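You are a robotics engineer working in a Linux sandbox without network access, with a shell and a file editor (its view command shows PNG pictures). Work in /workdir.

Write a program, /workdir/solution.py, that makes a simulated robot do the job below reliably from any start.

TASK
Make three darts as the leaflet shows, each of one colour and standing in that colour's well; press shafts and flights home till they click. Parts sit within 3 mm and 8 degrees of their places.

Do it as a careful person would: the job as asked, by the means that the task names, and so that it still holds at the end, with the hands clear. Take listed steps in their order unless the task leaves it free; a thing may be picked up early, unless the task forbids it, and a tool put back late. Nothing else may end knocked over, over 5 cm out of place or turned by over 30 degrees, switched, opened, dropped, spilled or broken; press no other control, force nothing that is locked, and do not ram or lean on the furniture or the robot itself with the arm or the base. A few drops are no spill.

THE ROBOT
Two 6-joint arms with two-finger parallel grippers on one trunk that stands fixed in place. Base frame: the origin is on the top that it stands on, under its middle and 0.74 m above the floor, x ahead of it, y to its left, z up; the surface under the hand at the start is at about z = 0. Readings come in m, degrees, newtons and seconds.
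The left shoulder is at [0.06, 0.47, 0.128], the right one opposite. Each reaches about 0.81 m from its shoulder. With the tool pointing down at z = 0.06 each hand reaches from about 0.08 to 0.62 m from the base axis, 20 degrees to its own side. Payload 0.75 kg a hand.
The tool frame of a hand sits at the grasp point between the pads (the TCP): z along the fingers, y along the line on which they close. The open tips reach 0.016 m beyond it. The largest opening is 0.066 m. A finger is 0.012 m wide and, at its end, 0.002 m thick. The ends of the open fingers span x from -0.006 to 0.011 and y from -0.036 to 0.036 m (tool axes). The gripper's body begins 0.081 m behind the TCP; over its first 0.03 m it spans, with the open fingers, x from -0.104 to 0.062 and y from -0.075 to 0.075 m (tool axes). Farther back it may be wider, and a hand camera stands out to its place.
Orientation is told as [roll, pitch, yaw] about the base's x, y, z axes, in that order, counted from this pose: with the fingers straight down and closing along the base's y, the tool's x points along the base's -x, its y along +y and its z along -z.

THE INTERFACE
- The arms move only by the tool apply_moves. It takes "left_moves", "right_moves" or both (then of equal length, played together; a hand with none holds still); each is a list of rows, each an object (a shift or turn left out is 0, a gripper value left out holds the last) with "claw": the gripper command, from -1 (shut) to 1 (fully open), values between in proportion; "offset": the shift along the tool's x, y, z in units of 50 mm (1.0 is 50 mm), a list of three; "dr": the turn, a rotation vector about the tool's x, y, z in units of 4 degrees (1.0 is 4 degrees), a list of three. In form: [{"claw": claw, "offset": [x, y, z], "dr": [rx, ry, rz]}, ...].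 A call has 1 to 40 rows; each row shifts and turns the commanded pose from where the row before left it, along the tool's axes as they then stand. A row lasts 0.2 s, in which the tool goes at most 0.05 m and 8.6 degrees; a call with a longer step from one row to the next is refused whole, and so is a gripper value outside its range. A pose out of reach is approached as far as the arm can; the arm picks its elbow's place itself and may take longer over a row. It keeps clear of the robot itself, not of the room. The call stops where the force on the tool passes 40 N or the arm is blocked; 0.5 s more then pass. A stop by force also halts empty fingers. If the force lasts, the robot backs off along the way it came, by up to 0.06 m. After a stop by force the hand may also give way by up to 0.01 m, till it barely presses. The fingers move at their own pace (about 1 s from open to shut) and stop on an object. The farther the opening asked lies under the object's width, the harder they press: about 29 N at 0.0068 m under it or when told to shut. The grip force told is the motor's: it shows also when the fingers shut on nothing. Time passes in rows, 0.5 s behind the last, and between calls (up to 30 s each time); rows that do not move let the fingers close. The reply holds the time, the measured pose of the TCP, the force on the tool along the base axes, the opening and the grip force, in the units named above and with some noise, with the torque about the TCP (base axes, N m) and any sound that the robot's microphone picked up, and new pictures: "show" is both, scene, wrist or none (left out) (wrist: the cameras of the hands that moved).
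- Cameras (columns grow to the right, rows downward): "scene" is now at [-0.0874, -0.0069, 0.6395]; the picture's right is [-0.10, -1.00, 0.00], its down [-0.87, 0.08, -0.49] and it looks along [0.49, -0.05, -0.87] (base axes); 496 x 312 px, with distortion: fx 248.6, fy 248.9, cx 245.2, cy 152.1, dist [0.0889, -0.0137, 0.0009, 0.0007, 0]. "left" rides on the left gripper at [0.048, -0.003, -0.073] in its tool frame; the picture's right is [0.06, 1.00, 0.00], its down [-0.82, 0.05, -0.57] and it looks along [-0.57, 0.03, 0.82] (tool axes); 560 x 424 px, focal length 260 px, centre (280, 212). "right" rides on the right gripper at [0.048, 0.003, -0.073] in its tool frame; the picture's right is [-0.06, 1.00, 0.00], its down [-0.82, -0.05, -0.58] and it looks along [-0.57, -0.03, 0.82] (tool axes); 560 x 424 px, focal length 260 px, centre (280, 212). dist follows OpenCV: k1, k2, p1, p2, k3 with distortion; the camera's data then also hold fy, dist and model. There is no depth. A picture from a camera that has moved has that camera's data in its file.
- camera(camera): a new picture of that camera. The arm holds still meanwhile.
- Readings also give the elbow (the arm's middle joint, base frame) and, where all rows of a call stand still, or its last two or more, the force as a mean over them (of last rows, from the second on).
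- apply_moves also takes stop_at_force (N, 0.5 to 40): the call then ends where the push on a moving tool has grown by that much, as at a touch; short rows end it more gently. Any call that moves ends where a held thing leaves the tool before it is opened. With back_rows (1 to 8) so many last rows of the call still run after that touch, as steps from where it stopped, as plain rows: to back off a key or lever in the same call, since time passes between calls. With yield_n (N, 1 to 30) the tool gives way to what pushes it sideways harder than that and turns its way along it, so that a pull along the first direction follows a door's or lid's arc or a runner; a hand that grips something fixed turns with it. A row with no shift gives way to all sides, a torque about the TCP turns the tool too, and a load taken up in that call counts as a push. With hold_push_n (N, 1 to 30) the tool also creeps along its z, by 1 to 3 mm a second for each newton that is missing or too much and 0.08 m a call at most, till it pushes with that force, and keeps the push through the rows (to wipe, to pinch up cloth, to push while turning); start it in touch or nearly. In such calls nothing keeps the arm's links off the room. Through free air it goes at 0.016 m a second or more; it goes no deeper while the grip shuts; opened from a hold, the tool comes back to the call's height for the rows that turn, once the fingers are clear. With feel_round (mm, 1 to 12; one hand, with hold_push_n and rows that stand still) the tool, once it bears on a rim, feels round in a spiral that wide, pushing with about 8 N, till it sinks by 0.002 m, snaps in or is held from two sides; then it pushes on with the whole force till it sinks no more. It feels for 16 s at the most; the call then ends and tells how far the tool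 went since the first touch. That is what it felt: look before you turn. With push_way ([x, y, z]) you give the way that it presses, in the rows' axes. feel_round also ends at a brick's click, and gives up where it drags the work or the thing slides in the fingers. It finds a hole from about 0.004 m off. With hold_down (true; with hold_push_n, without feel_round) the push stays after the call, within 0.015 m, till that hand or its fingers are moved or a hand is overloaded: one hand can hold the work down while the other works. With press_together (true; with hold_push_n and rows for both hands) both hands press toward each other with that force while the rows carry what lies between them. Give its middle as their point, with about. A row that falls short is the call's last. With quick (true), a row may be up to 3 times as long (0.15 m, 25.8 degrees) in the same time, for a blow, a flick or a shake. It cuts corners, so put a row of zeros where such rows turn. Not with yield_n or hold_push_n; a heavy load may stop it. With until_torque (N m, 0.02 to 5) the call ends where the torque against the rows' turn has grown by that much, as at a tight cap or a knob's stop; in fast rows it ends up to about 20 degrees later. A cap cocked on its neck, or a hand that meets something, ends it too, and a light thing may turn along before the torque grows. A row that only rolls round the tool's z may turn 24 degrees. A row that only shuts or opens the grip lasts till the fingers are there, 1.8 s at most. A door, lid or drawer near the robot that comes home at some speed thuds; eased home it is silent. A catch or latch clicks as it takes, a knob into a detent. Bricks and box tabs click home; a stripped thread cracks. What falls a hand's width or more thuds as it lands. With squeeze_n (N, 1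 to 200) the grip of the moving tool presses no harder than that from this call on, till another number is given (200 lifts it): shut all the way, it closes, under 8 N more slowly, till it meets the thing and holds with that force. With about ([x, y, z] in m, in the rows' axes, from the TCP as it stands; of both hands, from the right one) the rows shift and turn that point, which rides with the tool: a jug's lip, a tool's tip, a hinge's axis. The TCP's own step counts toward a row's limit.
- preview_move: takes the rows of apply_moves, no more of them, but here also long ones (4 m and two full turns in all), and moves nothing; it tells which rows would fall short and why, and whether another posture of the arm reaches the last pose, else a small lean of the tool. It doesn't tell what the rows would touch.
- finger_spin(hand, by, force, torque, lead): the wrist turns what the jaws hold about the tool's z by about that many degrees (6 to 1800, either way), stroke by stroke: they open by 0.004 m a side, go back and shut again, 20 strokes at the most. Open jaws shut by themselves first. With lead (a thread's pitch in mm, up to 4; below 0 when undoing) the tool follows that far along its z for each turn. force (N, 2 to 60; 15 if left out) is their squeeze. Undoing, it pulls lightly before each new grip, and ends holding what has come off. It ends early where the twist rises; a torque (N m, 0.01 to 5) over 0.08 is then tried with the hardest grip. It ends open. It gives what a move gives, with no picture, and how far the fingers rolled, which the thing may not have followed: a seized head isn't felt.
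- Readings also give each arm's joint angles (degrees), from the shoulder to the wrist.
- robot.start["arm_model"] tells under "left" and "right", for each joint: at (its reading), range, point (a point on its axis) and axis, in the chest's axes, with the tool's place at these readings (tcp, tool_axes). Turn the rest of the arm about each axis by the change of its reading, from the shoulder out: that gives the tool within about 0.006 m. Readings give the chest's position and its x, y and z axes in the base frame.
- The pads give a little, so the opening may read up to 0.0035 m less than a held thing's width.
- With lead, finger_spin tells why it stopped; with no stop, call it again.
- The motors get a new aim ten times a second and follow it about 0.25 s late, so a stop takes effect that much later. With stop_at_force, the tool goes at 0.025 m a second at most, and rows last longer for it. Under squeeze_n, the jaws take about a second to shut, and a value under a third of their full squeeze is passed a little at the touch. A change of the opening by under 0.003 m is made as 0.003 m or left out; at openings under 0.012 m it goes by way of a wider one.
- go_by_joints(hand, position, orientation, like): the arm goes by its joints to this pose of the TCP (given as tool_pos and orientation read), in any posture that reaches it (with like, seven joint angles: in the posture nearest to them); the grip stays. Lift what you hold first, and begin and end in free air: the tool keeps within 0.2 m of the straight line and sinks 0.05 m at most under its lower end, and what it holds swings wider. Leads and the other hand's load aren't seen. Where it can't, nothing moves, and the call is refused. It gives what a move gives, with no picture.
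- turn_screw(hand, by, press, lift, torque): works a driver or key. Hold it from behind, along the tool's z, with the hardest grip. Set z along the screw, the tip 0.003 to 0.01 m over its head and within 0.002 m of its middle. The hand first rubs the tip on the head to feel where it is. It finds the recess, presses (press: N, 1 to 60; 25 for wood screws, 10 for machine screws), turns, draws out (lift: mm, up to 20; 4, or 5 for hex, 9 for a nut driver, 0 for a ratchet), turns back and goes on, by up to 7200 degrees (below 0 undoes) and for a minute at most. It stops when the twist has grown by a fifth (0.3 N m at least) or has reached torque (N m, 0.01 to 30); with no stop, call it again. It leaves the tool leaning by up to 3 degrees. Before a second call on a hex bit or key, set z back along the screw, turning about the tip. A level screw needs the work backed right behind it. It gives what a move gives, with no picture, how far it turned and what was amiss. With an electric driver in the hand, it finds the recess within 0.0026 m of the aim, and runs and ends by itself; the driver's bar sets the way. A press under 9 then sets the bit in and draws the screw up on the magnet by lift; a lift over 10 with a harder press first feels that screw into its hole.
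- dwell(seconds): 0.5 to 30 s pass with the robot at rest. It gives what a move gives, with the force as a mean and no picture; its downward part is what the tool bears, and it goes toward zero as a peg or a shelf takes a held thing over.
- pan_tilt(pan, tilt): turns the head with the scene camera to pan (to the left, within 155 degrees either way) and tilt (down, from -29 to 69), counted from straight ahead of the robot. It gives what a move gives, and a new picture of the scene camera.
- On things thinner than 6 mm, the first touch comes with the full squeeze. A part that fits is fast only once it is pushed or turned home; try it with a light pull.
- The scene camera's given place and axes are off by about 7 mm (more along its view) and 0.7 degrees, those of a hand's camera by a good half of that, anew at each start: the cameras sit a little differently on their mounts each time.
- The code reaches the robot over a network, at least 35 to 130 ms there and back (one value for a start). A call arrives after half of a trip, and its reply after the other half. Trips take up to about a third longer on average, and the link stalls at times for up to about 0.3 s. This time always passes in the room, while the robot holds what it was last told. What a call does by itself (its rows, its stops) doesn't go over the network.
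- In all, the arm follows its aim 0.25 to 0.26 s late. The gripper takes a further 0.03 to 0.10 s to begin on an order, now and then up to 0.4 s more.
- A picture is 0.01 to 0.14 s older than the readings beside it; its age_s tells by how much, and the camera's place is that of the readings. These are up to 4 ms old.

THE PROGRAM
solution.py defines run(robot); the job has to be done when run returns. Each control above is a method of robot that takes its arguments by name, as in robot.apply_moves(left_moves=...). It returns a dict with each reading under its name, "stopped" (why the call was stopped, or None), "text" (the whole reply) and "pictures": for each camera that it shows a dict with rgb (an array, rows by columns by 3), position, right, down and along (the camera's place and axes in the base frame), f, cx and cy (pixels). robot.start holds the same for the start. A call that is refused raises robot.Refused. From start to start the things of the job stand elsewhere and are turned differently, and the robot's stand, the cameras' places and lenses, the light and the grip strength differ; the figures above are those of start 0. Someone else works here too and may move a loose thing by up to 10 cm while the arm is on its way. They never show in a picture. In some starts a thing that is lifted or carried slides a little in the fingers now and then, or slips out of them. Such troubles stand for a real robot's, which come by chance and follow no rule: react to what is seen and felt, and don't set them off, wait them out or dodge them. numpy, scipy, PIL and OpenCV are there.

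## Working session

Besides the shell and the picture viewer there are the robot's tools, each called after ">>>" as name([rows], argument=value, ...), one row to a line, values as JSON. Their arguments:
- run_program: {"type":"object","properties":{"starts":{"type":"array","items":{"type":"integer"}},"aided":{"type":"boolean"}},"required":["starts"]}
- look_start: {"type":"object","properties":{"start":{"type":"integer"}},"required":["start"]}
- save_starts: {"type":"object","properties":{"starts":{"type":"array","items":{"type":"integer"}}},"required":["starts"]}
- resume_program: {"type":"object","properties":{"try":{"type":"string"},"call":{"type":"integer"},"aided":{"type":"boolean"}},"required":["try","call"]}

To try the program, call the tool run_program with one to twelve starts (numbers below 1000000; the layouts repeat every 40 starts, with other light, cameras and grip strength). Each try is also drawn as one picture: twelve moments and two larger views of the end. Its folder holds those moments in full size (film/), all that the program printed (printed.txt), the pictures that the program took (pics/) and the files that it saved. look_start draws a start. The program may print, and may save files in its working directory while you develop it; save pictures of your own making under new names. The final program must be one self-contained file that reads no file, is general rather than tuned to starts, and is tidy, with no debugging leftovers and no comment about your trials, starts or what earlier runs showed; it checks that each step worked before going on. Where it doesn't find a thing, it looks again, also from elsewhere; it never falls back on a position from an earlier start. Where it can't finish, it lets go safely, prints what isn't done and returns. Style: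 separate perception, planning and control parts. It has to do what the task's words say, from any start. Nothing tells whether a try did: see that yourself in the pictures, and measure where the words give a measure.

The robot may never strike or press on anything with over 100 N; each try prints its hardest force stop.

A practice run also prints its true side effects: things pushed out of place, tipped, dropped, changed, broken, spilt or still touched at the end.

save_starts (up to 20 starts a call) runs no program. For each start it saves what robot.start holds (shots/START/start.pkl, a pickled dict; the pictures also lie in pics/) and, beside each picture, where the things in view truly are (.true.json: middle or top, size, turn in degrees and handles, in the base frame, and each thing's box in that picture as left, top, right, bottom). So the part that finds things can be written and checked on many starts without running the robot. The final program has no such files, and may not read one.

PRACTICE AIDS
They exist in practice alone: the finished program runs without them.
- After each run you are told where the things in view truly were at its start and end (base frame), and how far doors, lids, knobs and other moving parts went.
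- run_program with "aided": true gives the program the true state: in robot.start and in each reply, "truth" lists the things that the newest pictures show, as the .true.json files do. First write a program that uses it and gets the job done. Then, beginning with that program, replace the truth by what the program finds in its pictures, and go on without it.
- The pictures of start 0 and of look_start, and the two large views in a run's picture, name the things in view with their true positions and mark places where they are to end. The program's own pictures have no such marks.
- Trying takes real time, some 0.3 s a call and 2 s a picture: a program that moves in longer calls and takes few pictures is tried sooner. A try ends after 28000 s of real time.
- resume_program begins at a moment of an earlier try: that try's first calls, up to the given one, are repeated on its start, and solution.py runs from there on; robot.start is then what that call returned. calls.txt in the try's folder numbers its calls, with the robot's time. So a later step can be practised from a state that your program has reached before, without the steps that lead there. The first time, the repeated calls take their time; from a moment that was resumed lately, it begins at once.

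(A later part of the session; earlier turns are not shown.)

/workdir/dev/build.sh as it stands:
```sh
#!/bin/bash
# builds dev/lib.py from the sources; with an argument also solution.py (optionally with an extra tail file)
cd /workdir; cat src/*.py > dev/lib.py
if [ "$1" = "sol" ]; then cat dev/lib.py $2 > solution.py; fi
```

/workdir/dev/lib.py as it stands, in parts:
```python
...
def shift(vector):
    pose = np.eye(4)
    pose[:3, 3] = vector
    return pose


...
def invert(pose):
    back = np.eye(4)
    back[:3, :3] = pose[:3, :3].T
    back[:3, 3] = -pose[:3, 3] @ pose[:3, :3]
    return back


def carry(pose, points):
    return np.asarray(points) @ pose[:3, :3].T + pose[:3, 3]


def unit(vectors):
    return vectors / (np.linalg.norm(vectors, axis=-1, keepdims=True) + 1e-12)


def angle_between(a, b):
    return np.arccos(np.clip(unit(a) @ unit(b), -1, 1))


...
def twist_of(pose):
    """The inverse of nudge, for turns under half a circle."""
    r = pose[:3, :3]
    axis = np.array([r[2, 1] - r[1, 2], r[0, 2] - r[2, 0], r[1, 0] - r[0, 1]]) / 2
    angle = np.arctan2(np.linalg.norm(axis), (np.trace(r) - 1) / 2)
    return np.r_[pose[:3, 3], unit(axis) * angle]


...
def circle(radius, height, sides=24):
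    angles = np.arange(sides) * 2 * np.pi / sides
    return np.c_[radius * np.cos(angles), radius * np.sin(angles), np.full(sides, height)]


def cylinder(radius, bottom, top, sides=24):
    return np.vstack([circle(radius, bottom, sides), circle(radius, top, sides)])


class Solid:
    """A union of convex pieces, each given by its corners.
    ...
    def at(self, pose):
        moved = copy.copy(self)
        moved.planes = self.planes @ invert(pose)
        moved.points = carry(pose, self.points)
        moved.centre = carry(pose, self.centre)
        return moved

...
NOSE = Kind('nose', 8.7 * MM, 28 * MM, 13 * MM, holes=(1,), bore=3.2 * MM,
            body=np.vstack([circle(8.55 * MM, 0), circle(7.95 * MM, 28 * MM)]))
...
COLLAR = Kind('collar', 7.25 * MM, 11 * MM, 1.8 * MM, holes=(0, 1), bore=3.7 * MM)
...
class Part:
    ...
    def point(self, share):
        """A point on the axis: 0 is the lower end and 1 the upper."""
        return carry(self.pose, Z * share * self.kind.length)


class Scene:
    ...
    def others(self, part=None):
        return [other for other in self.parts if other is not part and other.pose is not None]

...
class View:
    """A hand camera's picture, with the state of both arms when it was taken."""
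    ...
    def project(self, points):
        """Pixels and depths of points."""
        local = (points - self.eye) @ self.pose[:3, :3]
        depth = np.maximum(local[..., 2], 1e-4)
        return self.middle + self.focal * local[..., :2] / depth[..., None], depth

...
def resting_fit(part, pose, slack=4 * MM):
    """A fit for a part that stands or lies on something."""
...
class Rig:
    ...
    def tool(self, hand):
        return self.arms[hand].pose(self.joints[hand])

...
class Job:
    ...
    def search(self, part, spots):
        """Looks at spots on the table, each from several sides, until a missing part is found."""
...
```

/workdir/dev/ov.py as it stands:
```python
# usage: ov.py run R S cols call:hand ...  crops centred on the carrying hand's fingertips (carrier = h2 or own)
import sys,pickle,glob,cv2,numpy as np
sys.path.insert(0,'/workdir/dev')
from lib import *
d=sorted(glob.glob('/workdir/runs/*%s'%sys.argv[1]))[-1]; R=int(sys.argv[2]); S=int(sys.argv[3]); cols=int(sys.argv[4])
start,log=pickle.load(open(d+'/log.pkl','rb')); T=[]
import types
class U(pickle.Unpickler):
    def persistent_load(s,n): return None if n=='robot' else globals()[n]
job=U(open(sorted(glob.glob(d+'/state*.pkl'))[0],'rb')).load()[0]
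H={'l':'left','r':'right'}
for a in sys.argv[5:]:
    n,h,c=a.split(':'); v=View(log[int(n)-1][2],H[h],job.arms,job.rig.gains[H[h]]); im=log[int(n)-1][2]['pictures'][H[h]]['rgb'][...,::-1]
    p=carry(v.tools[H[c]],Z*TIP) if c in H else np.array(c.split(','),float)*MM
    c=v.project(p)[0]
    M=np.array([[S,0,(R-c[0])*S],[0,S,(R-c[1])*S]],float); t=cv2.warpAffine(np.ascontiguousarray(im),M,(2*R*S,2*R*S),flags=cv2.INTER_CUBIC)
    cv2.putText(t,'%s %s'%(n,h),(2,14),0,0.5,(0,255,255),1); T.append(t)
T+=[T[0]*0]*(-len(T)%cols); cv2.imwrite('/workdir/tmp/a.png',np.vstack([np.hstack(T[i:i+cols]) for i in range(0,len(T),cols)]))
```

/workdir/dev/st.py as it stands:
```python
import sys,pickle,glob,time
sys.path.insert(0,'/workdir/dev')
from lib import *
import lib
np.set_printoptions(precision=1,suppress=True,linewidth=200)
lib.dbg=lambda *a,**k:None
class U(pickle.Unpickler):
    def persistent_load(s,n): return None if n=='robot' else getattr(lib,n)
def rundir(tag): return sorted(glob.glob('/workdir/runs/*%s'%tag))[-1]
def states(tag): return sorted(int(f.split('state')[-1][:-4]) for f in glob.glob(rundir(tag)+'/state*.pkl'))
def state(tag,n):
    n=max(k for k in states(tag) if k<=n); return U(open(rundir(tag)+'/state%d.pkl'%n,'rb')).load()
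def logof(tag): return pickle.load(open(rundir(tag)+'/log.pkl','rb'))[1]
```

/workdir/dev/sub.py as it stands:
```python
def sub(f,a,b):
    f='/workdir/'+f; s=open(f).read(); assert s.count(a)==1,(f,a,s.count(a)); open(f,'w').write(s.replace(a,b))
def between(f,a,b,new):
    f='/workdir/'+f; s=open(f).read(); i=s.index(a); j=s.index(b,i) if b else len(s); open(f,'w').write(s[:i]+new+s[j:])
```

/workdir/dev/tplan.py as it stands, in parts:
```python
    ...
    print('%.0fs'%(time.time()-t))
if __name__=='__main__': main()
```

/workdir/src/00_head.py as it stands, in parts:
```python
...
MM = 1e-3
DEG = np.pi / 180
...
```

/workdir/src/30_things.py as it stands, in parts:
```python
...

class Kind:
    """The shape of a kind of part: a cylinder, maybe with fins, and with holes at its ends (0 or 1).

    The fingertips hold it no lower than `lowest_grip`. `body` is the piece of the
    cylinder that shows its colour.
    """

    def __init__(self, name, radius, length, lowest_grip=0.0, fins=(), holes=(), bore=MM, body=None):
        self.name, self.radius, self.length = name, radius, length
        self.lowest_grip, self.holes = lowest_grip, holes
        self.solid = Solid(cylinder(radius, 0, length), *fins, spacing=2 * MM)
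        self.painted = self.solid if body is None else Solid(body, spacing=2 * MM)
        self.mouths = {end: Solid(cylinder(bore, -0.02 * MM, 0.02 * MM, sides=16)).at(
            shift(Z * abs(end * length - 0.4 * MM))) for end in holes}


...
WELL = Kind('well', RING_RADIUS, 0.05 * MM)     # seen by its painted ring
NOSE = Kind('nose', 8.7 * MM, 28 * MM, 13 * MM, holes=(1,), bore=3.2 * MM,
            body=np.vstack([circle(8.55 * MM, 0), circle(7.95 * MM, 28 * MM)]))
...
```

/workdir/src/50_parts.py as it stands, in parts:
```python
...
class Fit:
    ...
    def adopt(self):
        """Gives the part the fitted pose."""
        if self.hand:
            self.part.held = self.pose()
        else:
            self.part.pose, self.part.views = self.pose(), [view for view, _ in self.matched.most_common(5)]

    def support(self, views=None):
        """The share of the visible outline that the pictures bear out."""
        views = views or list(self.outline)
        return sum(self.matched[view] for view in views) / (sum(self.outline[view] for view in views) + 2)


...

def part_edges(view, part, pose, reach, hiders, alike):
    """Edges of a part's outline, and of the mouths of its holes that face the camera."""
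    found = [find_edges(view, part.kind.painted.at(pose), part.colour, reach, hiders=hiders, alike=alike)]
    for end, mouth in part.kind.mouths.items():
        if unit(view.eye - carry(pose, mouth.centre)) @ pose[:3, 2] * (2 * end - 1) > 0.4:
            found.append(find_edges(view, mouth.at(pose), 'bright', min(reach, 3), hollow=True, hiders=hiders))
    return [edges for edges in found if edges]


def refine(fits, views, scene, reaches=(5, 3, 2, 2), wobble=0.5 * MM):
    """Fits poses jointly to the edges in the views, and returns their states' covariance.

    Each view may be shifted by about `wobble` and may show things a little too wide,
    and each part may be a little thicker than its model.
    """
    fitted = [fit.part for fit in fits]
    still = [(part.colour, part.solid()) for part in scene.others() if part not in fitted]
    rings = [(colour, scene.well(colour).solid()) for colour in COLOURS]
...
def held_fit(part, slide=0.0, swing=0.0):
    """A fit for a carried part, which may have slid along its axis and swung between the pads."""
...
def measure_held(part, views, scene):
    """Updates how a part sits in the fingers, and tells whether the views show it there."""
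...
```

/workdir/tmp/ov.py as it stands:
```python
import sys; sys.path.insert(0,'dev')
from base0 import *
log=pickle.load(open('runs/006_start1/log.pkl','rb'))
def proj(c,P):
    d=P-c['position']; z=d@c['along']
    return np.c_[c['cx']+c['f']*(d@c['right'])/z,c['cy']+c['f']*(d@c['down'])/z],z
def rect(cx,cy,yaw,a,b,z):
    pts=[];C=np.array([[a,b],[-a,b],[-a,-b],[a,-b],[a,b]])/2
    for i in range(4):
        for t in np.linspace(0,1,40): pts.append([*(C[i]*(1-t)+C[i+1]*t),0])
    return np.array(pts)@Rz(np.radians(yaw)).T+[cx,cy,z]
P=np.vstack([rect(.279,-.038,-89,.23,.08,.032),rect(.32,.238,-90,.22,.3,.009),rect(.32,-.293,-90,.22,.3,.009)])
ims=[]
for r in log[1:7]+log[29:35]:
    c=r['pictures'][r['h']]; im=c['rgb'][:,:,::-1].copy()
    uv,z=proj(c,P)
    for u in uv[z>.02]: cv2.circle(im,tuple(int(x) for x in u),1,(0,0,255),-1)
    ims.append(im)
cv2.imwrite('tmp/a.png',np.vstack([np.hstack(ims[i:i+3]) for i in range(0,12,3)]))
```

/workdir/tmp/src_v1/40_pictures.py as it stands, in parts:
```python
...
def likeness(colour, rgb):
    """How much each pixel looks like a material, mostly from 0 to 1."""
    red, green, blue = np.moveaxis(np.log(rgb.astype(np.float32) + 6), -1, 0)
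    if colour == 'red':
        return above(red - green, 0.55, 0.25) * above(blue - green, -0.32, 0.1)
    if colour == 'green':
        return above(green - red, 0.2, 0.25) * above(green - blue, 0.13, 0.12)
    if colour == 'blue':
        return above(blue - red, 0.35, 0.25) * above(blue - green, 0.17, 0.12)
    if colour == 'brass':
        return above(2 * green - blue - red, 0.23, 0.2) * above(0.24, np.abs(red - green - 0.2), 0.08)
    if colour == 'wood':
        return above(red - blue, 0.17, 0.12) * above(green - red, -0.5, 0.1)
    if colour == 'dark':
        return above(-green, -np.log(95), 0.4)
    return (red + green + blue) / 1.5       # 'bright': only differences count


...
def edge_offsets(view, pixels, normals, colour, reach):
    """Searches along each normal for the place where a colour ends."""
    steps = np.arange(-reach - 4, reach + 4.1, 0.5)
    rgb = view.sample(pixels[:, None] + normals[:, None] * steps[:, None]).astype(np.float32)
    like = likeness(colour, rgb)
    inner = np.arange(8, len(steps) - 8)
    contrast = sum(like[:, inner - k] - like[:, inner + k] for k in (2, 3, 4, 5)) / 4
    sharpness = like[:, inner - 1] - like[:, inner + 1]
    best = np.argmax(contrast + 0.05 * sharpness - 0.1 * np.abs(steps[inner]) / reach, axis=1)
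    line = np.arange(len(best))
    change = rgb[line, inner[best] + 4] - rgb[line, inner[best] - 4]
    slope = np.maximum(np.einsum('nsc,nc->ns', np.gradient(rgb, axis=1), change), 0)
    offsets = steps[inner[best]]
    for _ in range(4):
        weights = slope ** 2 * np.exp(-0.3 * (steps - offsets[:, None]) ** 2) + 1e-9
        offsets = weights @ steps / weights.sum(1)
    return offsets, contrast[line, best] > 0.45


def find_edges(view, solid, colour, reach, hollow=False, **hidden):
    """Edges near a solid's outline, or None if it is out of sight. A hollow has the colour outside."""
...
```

```bash
cd /workdir/dev && cat > theld.py <<'EOF'
from st import *
import os
def load(f): return U(open(f,'rb')).load()
def tile(v,part,held,R=34,S=3,label=''):
    pose=v.tools[part.hand]@held if part.hand else held; k=part.kind
    c=v.project(carry(pose,Z*min(k.length/2,0.02)))[0]; M=np.array([[S,0,(R-c[0])*S],[0,S,(R-c[1])*S]])
    t=cv2.warpAffine(v.image[...,::-1],M,(2*R*S,2*R*S),flags=cv2.INTER_CUBIC)
    for q in v.project(carry(pose,np.vstack([cylinder(k.radius,0,k.length,16)])))[0]:
        cv2.circle(t,tuple((M@np.r_[q,1]).round().astype(int).tolist()),1,(255,255,255),-1)
    cv2.putText(t,label,(2,12),0,0.4,(0,255,255),1); return t
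def sheet(T,n):
    T=T+[T[0]*0]*(-len(T)%n); cv2.imwrite('/workdir/tmp/a.png',np.vstack([np.hstack(T[i:i+n]) for i in range(0,len(T),n)]))
if __name__=='__main__':
    T=[]
    for f in sorted(glob.glob('/workdir/tmp/held/held*')):
        part,views,scene,truth=load(f)
        if part.kind in (NOSE,COLLAR): T.append(tile(views[0],part,part.held,label=f[-18:-4]))
    sheet(T,8); print(len(T))
EOF
python theld.py
```

```text
34
```

View /workdir/tmp/a.png

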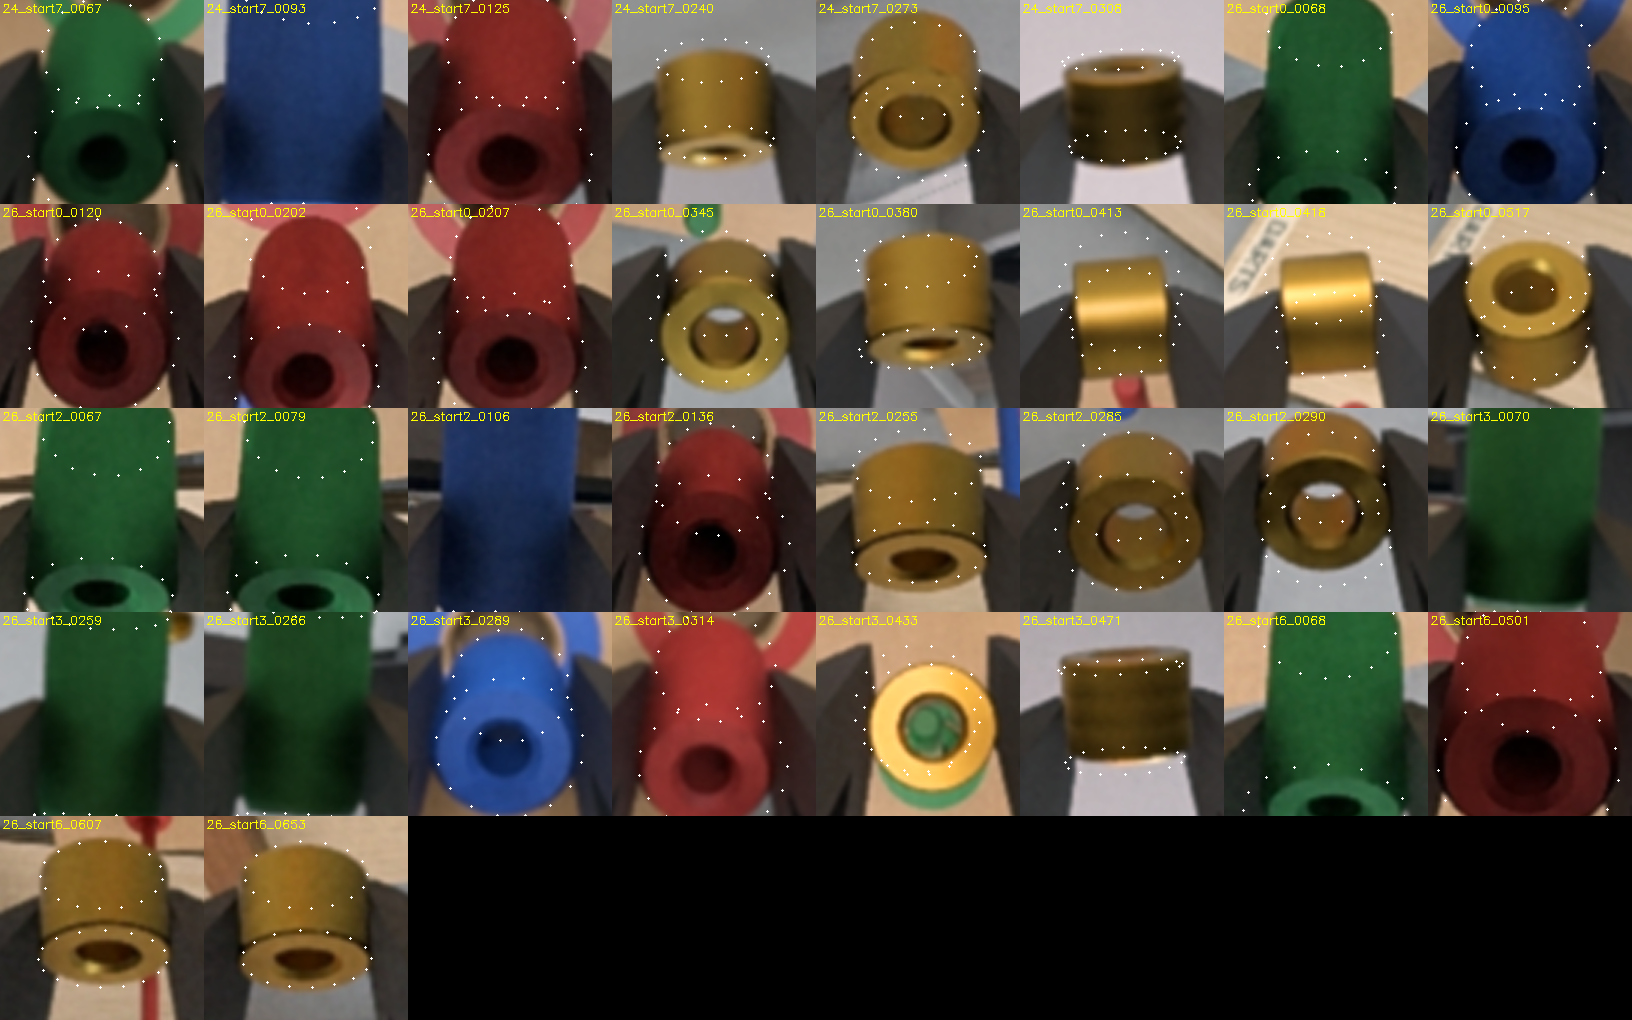

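```bash
cd /workdir && cat > dev/theld2.py <<'EOF'
from theld import *
# swing error after starting from perturbed beliefs, for held parts
kinds=[getattr(lib,k) for k in sys.argv[1].split(',')]; E=[]
for f in sorted(glob.glob('/workdir/tmp/held/held*')):
    part,views,scene,truth=load(f)
    if part.kind not in kinds or any(s in f for s in ('start0_041','start2_0290','start0_0207','start3_0266')): continue
    h0=part.held.copy(); out=[]; tool=views[0].tools[part.hand]
    T=[t for t in truth if part.kind.name in t['name'] and part.colour in t['name']]
    T=min(T,key=lambda t:np.linalg.norm(np.array(t['centre'])-tool[:3,3]))['tilt'] if T else -1
    t0=time.time(); ref=None
    for sw,sl in ((0,0),(6,0),(-6,0),(14,0),(-14,0),(25,0),(-25,0),(0,3),(0,-3),(10,-4)):
        part.held=h0; part.held=held_fit(part,sl*MM,sw*DEG).start
        ok=measure_held(part,views,scene)
        d=twist_of(part.held@invert(h0))[4]/DEG; e=(part.held-h0)[:3,3]/MM
        if ref is None: ref=part.held; f0=held_fit(part); refine([f0],views,scene,(2,)); sup=f0.support(); tl=angle_between((tool@part.held)[:3,2],Z)/DEG; e0=e
        else: E.append((abs(twist_of(part.held@invert(ref))[4]/DEG),np.linalg.norm((part.held-ref)[:3,3])/MM))
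        out.append('%5.1f%s'%(d,' ' if ok else '!'))
    print(f[-18:-4],part.kind.name[0],'sup %.2f tilt %.1f/%d'%(sup,tl,min(T,180-T)),e0,'|',''.join(out))
E=np.array(E); print('rms swing %.1f, >4deg %.2f, rms pos %.2f'%(np.sqrt((E[:,0]**2).mean()),(E[:,0]>4).mean(),np.sqrt((E[:,1]**2).mean())))
EOF
cd dev; python theld2.py COLLAR | tail -1 & python theld2.py NOSE | tail -1; wait; cd ..
cat > tmp/e.py <<'EOF'
from sub import *
f='src/30_things.py'
sub(f, """        self.mouths = {end: Solid(cylinder(bore, -0.02 * MM, 0.02 * MM, sides=16)).at(
            shift(Z * abs(end * length - 0.4 * MM))) for end in holes}
""", """        self.mouths = {end: disc(bore, abs(end * length - 0.4 * MM)) for end in holes}
        self.rims = {end: disc(self.painted.width_at(end * length), end * length) for end in holes}
""".replace("self.painted.width_at(end * length)", "rim or radius"))
sub(f, "holes=(), bore=MM, body=None):", "holes=(), bore=MM, rim=None, body=None):")
sub(f, "holes=(1,), bore=3.2 * MM,", "holes=(1,), bore=3.2 * MM, rim=7.95 * MM,")
sub(f, "class Kind:", '''def disc(radius, height):
    return Solid(cylinder(radius, height - 0.02 * MM, height + 0.02 * MM))


class Kind:''')
f='src/40_pictures.py'
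sub(f, """    return (red + green + blue) / 1.5       # 'bright': only differences count""", """    return (red + green + blue) / 0.9       # 'any': only differences count""")
sub(f, """    sharpness = like[:, inner - 1] - like[:, inner + 1]
""", """    sharpness = like[:, inner - 1] - like[:, inner + 1]
    if colour == 'any':
        contrast, sharpness = np.abs(contrast), np.abs(sharpness)
""")
f='src/50_parts.py'
between(f, "def part_edges(", "def refine(", '''def part_edges(view, part, pose, reach, hiders, alike):
    """Edges of a part's outline, and of the rim and the mouth of each bored end that faces the camera."""
    kind = part.kind
    found = [find_edges(view, kind.painted.at(pose), part.colour, reach, hiders=hiders, alike=alike)]
    for end in kind.holes:
        facing = unit(view.eye - carry(pose, kind.rims[end].centre)) @ pose[:3, 2] * (2 * end - 1)
        if facing > 0.15:
            found.append(find_edges(view, kind.rims[end].at(pose), 'any', min(reach, 3), hiders=hiders))
        if facing > 0.4:
            found.append(find_edges(view, kind.mouths[end].at(pose), 'any', min(reach, 3), hollow=True, hiders=hiders))
    return [edges for edges in found if edges]


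''')
EOF
PYTHONPATH=dev python tmp/e.py && dev/build.sh; cd dev; python theld2.py COLLAR > ../tmp/o1 & python theld2.py NOSE > ../tmp/o2; wait; cat ../tmp/o1 ../tmp/o2
```

```text
rms swing 4.6, >4deg 0.16, rms pos 1.18
rms swing 4.5, >4deg 0.27, rms pos 0.81
24_start7_0240 c sup 0.74 tilt 3.4/0 [-0.1 -0.  -2. ] |   2.6   4.7   0.0   4.8  -2.3   6.1  -4.3   2.8   1.2   6.2 
24_start7_0273 c sup 0.75 tilt 0.6/0 [ 2.  -0.1 -2.1] |  -0.2   0.1  -0.5   1.4  -0.9   1.9  -1.5   0.6   0.5   1.9 
24_start7_0308 c sup 0.69 tilt 7.3/4 [-1.3  0.  -1.3] |   5.6   5.3  -1.6   7.1  -8.4   8.8 -23.0   5.5   5.7   6.2 
26_start0_0345 c sup 0.78 tilt 8.2/6 [ 0.2  0.2 -2. ] |   2.2   2.6   1.6   3.0   1.0  12.5   0.9   1.7   1.7   2.4 
26_start0_0380 c sup 0.71 tilt 7.6/6 [0.1 0.2 0.1] |   0.8   0.5   0.9   0.5  -0.4   4.1   1.3   0.7   0.8   0.9 
26_start0_0517 c sup 0.89 tilt 3.8/3 [-0.3 -0.1 -1.8] |  -2.1  -1.7  -2.5  -1.3  -3.0  -0.5  -3.3  -2.3  -2.1  -1.4 
26_start2_0255 c sup 0.76 tilt 4.6/3 [-1.6  0.1  0.7] |   1.2   1.4   0.9   1.7   0.7  11.2   0.6   1.4   1.5   0.9 
26_start2_0285 c sup 0.76 tilt 0.7/2 [ 0.1  0.3 -0.3] |   1.4   1.8   1.3   2.1   0.7   1.8   0.5   1.3   1.6   2.1 
26_start3_0433 c sup 0.87 tilt 1.3/2 [-2.3  0.4  0.1] |   0.4   4.2   0.4   7.4   0.2  10.5   0.9   0.6   0.9   6.1 
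26_start3_0471 c sup 0.73 tilt 1.2/1 [1.4 0.  0.1] |   0.2   4.4  -1.6   4.3 -11.0   3.7 -10.5  -8.2  -8.4   3.4 
26_start6_0607 c sup 0.75 tilt 4.7/3 [0.1 0.1 0.4] |   0.9   1.1   0.7   8.2   0.4   9.4  -4.0   1.1   0.9   4.4 
26_start6_0653 c sup 0.66 tilt 3.1/1 [ 0.  -0.  -1.3] |   2.7   9.2   4.3   3.0   0.0  64.4  -0.1   9.4   8.8   0.6 
rms swing 7.6, >4deg 0.21, rms pos 1.11
24_start7_0067 n sup 0.86 tilt 1.0/0 [-0.6 -0.1  0.2] |  -0.5   0.7  -1.0   2.9  -2.0   2.1  -2.4   0.7  -0.6   2.1 
24_start7_0093 n sup 0.83 tilt 7.4/3 [ 1.1 -0.3 -1.6] |   6.3   7.3   4.4   8.6   2.4   9.9   1.6   6.7   6.1   8.0 
24_start7_0125 n sup 0.84 tilt 2.4/1 [-0.5 -0.1  0.2] |  -2.0  -1.5  -2.5  14.7  -3.2  15.4  -3.7  -2.1  -2.0  -1.2 
26_start0_0068 n sup 0.83 tilt 2.4/1 [-2.7  0.1  0.1] |  -2.1  -1.4  -2.4   7.1  -2.8  12.0  -3.5  -1.7  -2.0   6.7 
26_start0_0095 n sup 0.88 tilt 1.1/1 [-0.5  0.  -1.5] |  -0.5   0.4  -1.5   1.0  -2.7   2.6  -3.3  -0.5  -0.5   0.9 
26_start0_0120 n sup 0.85 tilt 1.7/2 [ 0.5 -0.1 -1.9] |   1.8   2.6   0.6   3.8  -3.4   3.8  -5.4   1.5   1.5   3.3 
26_start0_0202 n sup 0.87 tilt 12.6/10 [-4.9  0.1 -0.7] | -12.4 -12.3 -12.6 -12.3 -12.8 -12.5 -12.9  -1.6 -12.3 -12.2 
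26_start2_0067 n sup 0.77 tilt 0.6/2 [ 0.2 -0.   0.3] |   0.3   1.3  -0.1   9.3  -0.3   1.9  -0.6   0.4   0.4   2.0 
26_start2_0079 n sup 0.83 tilt 1.7/3 [-0.2 -0.   0.6] |   1.7   2.0   1.5  10.4   1.3  10.6   0.6   9.8   1.9   2.4 
26_start2_0106 n sup 0.84 tilt 3.4/4 [ 0.1 -0.1 -0.5] |   2.4   2.5   2.2   9.8   1.8  10.9  -8.5   2.4   2.4   2.6 
26_start2_0136 n sup 0.82 tilt 1.0/1 [-0.9 -0.  -0.7] |   0.1   1.2  -1.0   2.0  -4.3   3.4  -7.0  -0.2   0.1   1.6 
26_start3_0070 n sup 0.84 tilt 6.3/4 [ 1.9  0.1 -0.3] |   6.2   6.5   5.6   7.2   4.3   8.1   3.3   6.3   6.2   7.0 
26_start3_0259 n sup 0.82 tilt 8.0/7 [ 0.8  0.3 -3.6] |   7.3   7.4   2.6   8.5  -2.1   9.3  -5.7   3.5   7.1   8.3 
26_start3_0289 n sup 0.84 tilt 2.0/0 [ 0.4 -0.1 -2.6] |  -1.7  -0.1  -3.5   1.9  -5.6   4.5  -7.0  -1.6  -1.9   0.9 
26_start3_0314 n sup 0.85 tilt 1.1/1 [ 0.6 -0.2 -1.6] |  -1.5  -1.1  -1.9  -0.6  -2.6  -0.9  -3.7  -1.5  -1.5  -0.8 
26_start6_0068 n sup 0.86 tilt 1.9/3 [-0.6  0.2  0.5] |   0.7   0.9   0.6   7.3  -2.8  16.1  -7.9   6.7  -2.8   1.1 
26_start6_0501 n sup 0.83 tilt 0.9/1 [ 0.2  0.  -1.2] |  -0.8   0.3  -2.9   1.8  -3.9   2.3  -4.5  -1.0  -1.1   1.1 
rms swing 4.3, >4deg 0.18, rms pos 1.01
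```

```bash
cd /workdir && cat > tmp/e.py <<'EOF'
from sub import *
f='src/50_parts.py'
between(f, "def measure_held(", "class Alignment", '''def measure_held(part, views, scene):
    """Updates how a part sits in the fingers, and tells whether the views show it there.

    A new way of sitting has to explain the pictures clearly better than the believed one.
    """
    def merit(fit):
        return sum(fit.matched.values()) * fit.support() * (1.12 if fit is fits[0] else 1)

    fits = []
    for slide in (0, 5 * MM, -5 * MM):
        for swing in (0, 9, -9, 18, -18, 28, -28):
            fits.append(held_fit(part, slide, swing * DEG))
            refine(fits[-1:], views, scene, (7, 4, 3, 2))
        best = max(fits, key=merit)
        if best.support() > 0.65:
            break
    if best.support() > 0.45:
        best.adopt()
    return best.support() > 0.45


''')
EOF
PYTHONPATH=dev python tmp/e.py && dev/build.sh; cd dev; python theld2.py COLLAR,FLIGHT > ../tmp/o1 & python theld2.py NOSE > ../tmp/o2; wait; cat ../tmp/o1 ../tmp/o2
```

```text
24_start7_0240 c sup 0.74 tilt 3.4/0 [-0.1 -0.  -2. ] |   2.6   4.7  -4.0  -2.3  -3.0   1.7  -4.3   2.8  -1.8  -2.1 
24_start7_0273 c sup 0.75 tilt 0.6/0 [ 2.  -0.1 -2.1] |  -0.2   0.1  -0.0   0.1   0.0   1.4  -0.0   0.5   0.5   0.6 
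24_start7_0308 c sup 0.76 tilt 9.5/4 [-1.4  0.  -1.1] |   7.8   7.2   8.4   7.1   7.1   8.8   4.7   5.9   7.9   5.5 
24_start7_0337 f sup 0.64 tilt 2.5/2 [ 1.4 -0.1 -2.8] |   2.3   2.4   2.2   2.7   2.1   4.1   2.1   2.5   2.3   2.2 
26_start0_0345 c sup 0.78 tilt 8.2/6 [ 0.2  0.2 -2. ] |   2.2   2.6   1.6   3.0   2.0   2.0   2.4   1.7   3.2   1.9 
26_start0_0380 c sup 0.71 tilt 7.6/6 [0.1 0.2 0.1] |   0.8   1.2   0.3   3.0  -0.4   0.6   1.3   0.7   1.9  -0.0 
26_start0_0517 c sup 0.89 tilt 3.8/3 [-0.3 -0.1 -1.8] |  -2.1  -1.7  -2.5  -1.3  -3.0  -0.5  -3.2  -1.6  -2.1  -1.4 
26_start0_0550 f sup 0.64 tilt 4.2/7 [ 1.7 -0.1 -1.7] |  -2.4  -2.3  -2.8  -2.0  -2.4  -2.6  -2.9  -2.4  -2.9  -2.5 
26_start0_0577 f sup 0.84 tilt 3.2/3 [ 1.7  0.1 -0.7] |   2.0   1.9   1.8   2.1   1.7   2.2   1.6   2.0   1.9   2.0 
26_start0_0630 f sup 0.66 tilt 1.6/2 [ 2.7  0.  -1. ] |   2.3   4.0   1.9   4.2   2.2   4.7   2.5   2.9   3.6   3.9 
26_start2_0255 c sup 0.76 tilt 4.6/3 [-1.6  0.1  0.7] |   1.2   1.4   0.9   0.7   0.7   1.0  -2.5   0.0  -2.0   1.2 
26_start2_0285 c sup 0.76 tilt 0.7/2 [ 0.1  0.3 -0.3] |   1.4   1.8   1.3   2.1   0.7   1.7   0.7   1.3   1.6   2.1 
26_start3_0433 c sup 0.90 tilt 4.1/2 [-1.   0.3 -0.5] |   5.7   4.2   7.3   7.4   3.2  10.5   0.9   4.9   0.9   6.1 
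26_start3_0471 c sup 0.66 tilt 4.4/1 [1.3 0.  0.2] |   3.7   2.6   4.2   4.3   4.3  -0.7 -10.5  -8.2   4.5   3.4 
26_start6_0607 c sup 0.75 tilt 4.0/3 [0.  0.1 0.4] |   0.2   0.0  -0.1   0.4   0.4   0.8  -4.0   0.2   0.4   0.5 
26_start6_0653 c sup 0.74 tilt 2.6/1 [-0.8 -0.1 -0.2] |  -2.8   0.2  -0.0   1.2   0.1  62.5  -0.1   0.3  -3.6  -3.3 
26_start6_0694 f sup 0.83 tilt 1.1/1 [ 0.1  0.5 -0.9] |  -0.1   0.0  -0.3   0.1  -0.4   0.2  -0.0  -0.0  -0.1   0.0 
26_start6_0750 f sup 0.77 tilt 2.2/3 [-3.3  0.6 -4.3] |   0.7   0.9   0.6   0.3   1.1   0.6   1.0   0.3   0.5   0.5 
rms swing 5.6, >4deg 0.09, rms pos 0.84
24_start7_0067 n sup 0.86 tilt 1.0/0 [-0.6 -0.1  0.2] |  -0.5   0.7  -1.0   2.9  -2.0  -1.6  -1.1   0.7  -0.6   2.1 
24_start7_0093 n sup 0.83 tilt 3.8/3 [ 0.2 -0.4 -0.4] |   2.7   2.5   1.7   2.4   2.4   5.2   1.6   6.7   2.8   2.8 
24_start7_0125 n sup 0.84 tilt 2.4/1 [-0.5 -0.1  0.2] |  -2.0  -1.5  -2.5  -3.2  -3.2  -2.3  -3.5  -2.1  -2.0  -1.2 
26_start0_0068 n sup 0.83 tilt 2.4/1 [-2.7  0.1  0.1] |  -2.1  -3.1  -2.4  -2.3  -2.8  -2.2  -3.5  -3.9  -2.0  -2.9 
26_start0_0095 n sup 0.88 tilt 1.1/1 [-0.5  0.  -1.5] |  -0.5   0.4  -1.5   1.0  -2.7  -1.0  -3.0  -0.5  -0.5   0.9 
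26_start0_0120 n sup 0.85 tilt 1.7/2 [ 0.5 -0.1 -1.9] |   1.8  -1.6   0.6   3.8  -3.4   1.1   0.4   1.5   1.5   3.3 
26_start0_0202 n sup 0.87 tilt 12.6/10 [-4.9  0.1 -0.7] | -12.4 -12.3 -12.6 -12.5 -12.8 -12.5 -12.9 -12.9 -12.3 -12.2 
26_start2_0067 n sup 0.77 tilt 0.6/2 [ 0.2 -0.   0.3] |   0.3   1.3  -0.1  -0.3  -0.3   1.6  -0.6  -0.4   0.4   2.0 
26_start2_0079 n sup 0.83 tilt 1.7/3 [-0.2 -0.   0.6] |   1.7   2.0   1.5   1.3   1.3   1.6   0.6   1.3   1.9   2.4 
26_start2_0106 n sup 0.84 tilt 3.4/4 [ 0.1 -0.1 -0.5] |   2.4   2.5   2.2   2.5   1.8   2.5   2.4   2.4   2.4   2.6 
26_start2_0136 n sup 0.82 tilt 1.0/1 [-0.9 -0.  -0.7] |   0.1   1.2  -1.0  -0.5  -4.3  -0.4   0.7  -0.2   0.1   1.6 
26_start3_0070 n sup 0.84 tilt 6.3/4 [ 1.9  0.1 -0.3] |   6.2   6.5   5.6   7.2   4.3   6.0   3.8   6.3   6.2   7.0 
26_start3_0259 n sup 0.82 tilt 8.0/7 [ 0.8  0.3 -3.6] |   7.3   7.4   8.4   8.5   8.5   7.4  -5.7   3.5   7.1   8.3 
26_start3_0289 n sup 0.84 tilt 2.0/0 [ 0.4 -0.1 -2.6] |  -1.7  -5.1  -3.5  -5.6  -5.6  -2.6  -6.5  -7.0  -4.5   0.9 
26_start3_0314 n sup 0.85 tilt 1.1/1 [ 0.6 -0.2 -1.6] |  -1.5  -1.1  -1.9  -0.6  -2.6  -1.7  -1.3  -1.5  -1.5  -0.8 
26_start6_0068 n sup 0.86 tilt 1.9/3 [-0.6  0.2  0.5] |   0.7   0.9   0.6   0.6  -2.8   0.7  -7.9   0.3  -2.8   1.1 
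26_start6_0501 n sup 0.83 tilt 0.9/1 [ 0.2  0.  -1.2] |  -0.8   0.3  -2.9  -3.9  -3.9  -1.5  -3.1  -1.0  -1.1  -3.3 
rms swing 2.0, >4deg 0.04, rms pos 0.65
```

```bash
cd /workdir && cat > dev/stats.py <<'EOF'
# per insertion: kind, grip force, first contact depth, force readings until the snap
import sys,glob,re
for tag in sys.argv[1:]:
  for d in sorted(glob.glob('/workdir/runs/%s*'%tag)):
    out=[];cur=None;last=None
    for l in open(d+'/trace.txt'):
        m=re.search(r'(\w+) (nose|shaft|collar|flight) by',l)
        if m: cur=m.group(2); F=[]
        m=re.search(r' grip ([\d.]+) ([\d.]+)',l)
        if m: g=float(m.group(2))
        m=re.search(r' in \[(.*?)\] \[(.*?)\] (\w+)',l)
        if m and cur in('shaft','flight'):
            e=[float(x) for x in m.group(1).split()]; F.append((float(m.group(2).split(',')[2]),e))
            if m.group(3)=='snap' and l.split()[0]!=last:
                last=l.split()[0]; out.append('%s %.0f>%.0f d%.0f a%.0f'%(cur[0].upper(),max(f for f,_ in F[:-1]),F[-1][0],-e[2],max((x[0]**2+x[1]**2)**.5 for _,x in F)))
    print(d[-12:],'grip %.0f'%g,' | '.join(out))
EOF
python dev/stats.py 024 026
```

```text
s/024_start7 grip 24 S 12>14 d14 a4 | S 15>16 d13 a2 | S 13>12 d13 a3
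s/026_start0 grip 29 S 9>14 d13 a2 | S 15>14 d14 a3 | S 14>13 d14 a2 | F 12>12 d15 a2 | F 13>13 d15 a2 | F 11>9 d16 a3
s/026_start2 grip 33 S 13>16 d14 a4 | S 14>15 d13 a1 | S 9>14 d13 a2 | F 13>12 d16 a3
s/026_start3 grip 33 S 12>16 d14 a3 | S 13>16 d14 a4 | S 15>20 d14 a2 | F 11>13 d16 a3 | F 12>14 d16 a3
s/026_start6 grip 33 S 10>17 d13 a3 | S 14>14 d13 a2 | F 12>16 d16 a1 | F 11>14 d15 a2
```

```bash
cd /workdir && python dev/ov.py 026_start6 50 4 3 631:r:350,-459,6 636:r:350,-459,6 639:r:350,-459,6; cd dev; python - <<'EOF'
from st import *
job=state('026_start6',628)[0]; log=logof('026_start6')
for n in (631,636,639):
    v=View(log[n-1][2],'right',job.arms,job.rig.gains['right'])
    p=[p for p in job.scene.others() if p.kind is COLLAR and abs(p.pose[1,3]+0.46)<0.02][0]
    f=resting_fit(p,p.pose); refine([f],[v],job.scene); c=v.project(p.point(0.5))[0].astype(int)
    print(n,p.pose[:3,2],p.point(.5)/MM,f.support(),sum(f.outline.values()),f.state[:3]/MM,[v.image[c[1]+dy,c[0]+dx] for dx,dy in ((0,0),(6,0),(-6,0),(0,6),(0,-6),(30,30))])
EOF
```

```text
631 [ 0. -0.  1.] [ 349.4 -459.1    4.5] 0.5903560180056093 67.43362150680362 [0.6 0.8 0.9] [array([46, 28, 12], dtype=uint8), array([49, 27,  7], dtype=uint8), array([218, 182, 124], dtype=uint8), array([251, 211, 152], dtype=uint8), array([49, 32,  9], dtype=uint8), array([124, 124, 123], dtype=uint8)]
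636 [ 0. -0.  1.] [ 349.4 -459.1    4.5] 0.5722672182287621 35.19706066571338 [ 1.6 -0.8 -0.4] [array([151, 117,  69], dtype=uint8), array([255, 229, 159], dtype=uint8), array([169, 151, 126], dtype=uint8), array([98, 78, 37], dtype=uint8), array([167, 128,  66], dtype=uint8), array([154, 152, 154], dtype=uint8)]
639 [ 0. -0.  1.] [ 349.4 -459.1    4.5] 0.5240627895646014 34.17504270755931 [ 0.  -1.1 -0.1] [array([213, 183, 100], dtype=uint8), array([70, 55, 17], dtype=uint8), array([223, 195, 110], dtype=uint8), array([40, 28,  5], dtype=uint8), array([77, 61, 25], dtype=uint8), array([113, 115, 117], dtype=uint8)]
```

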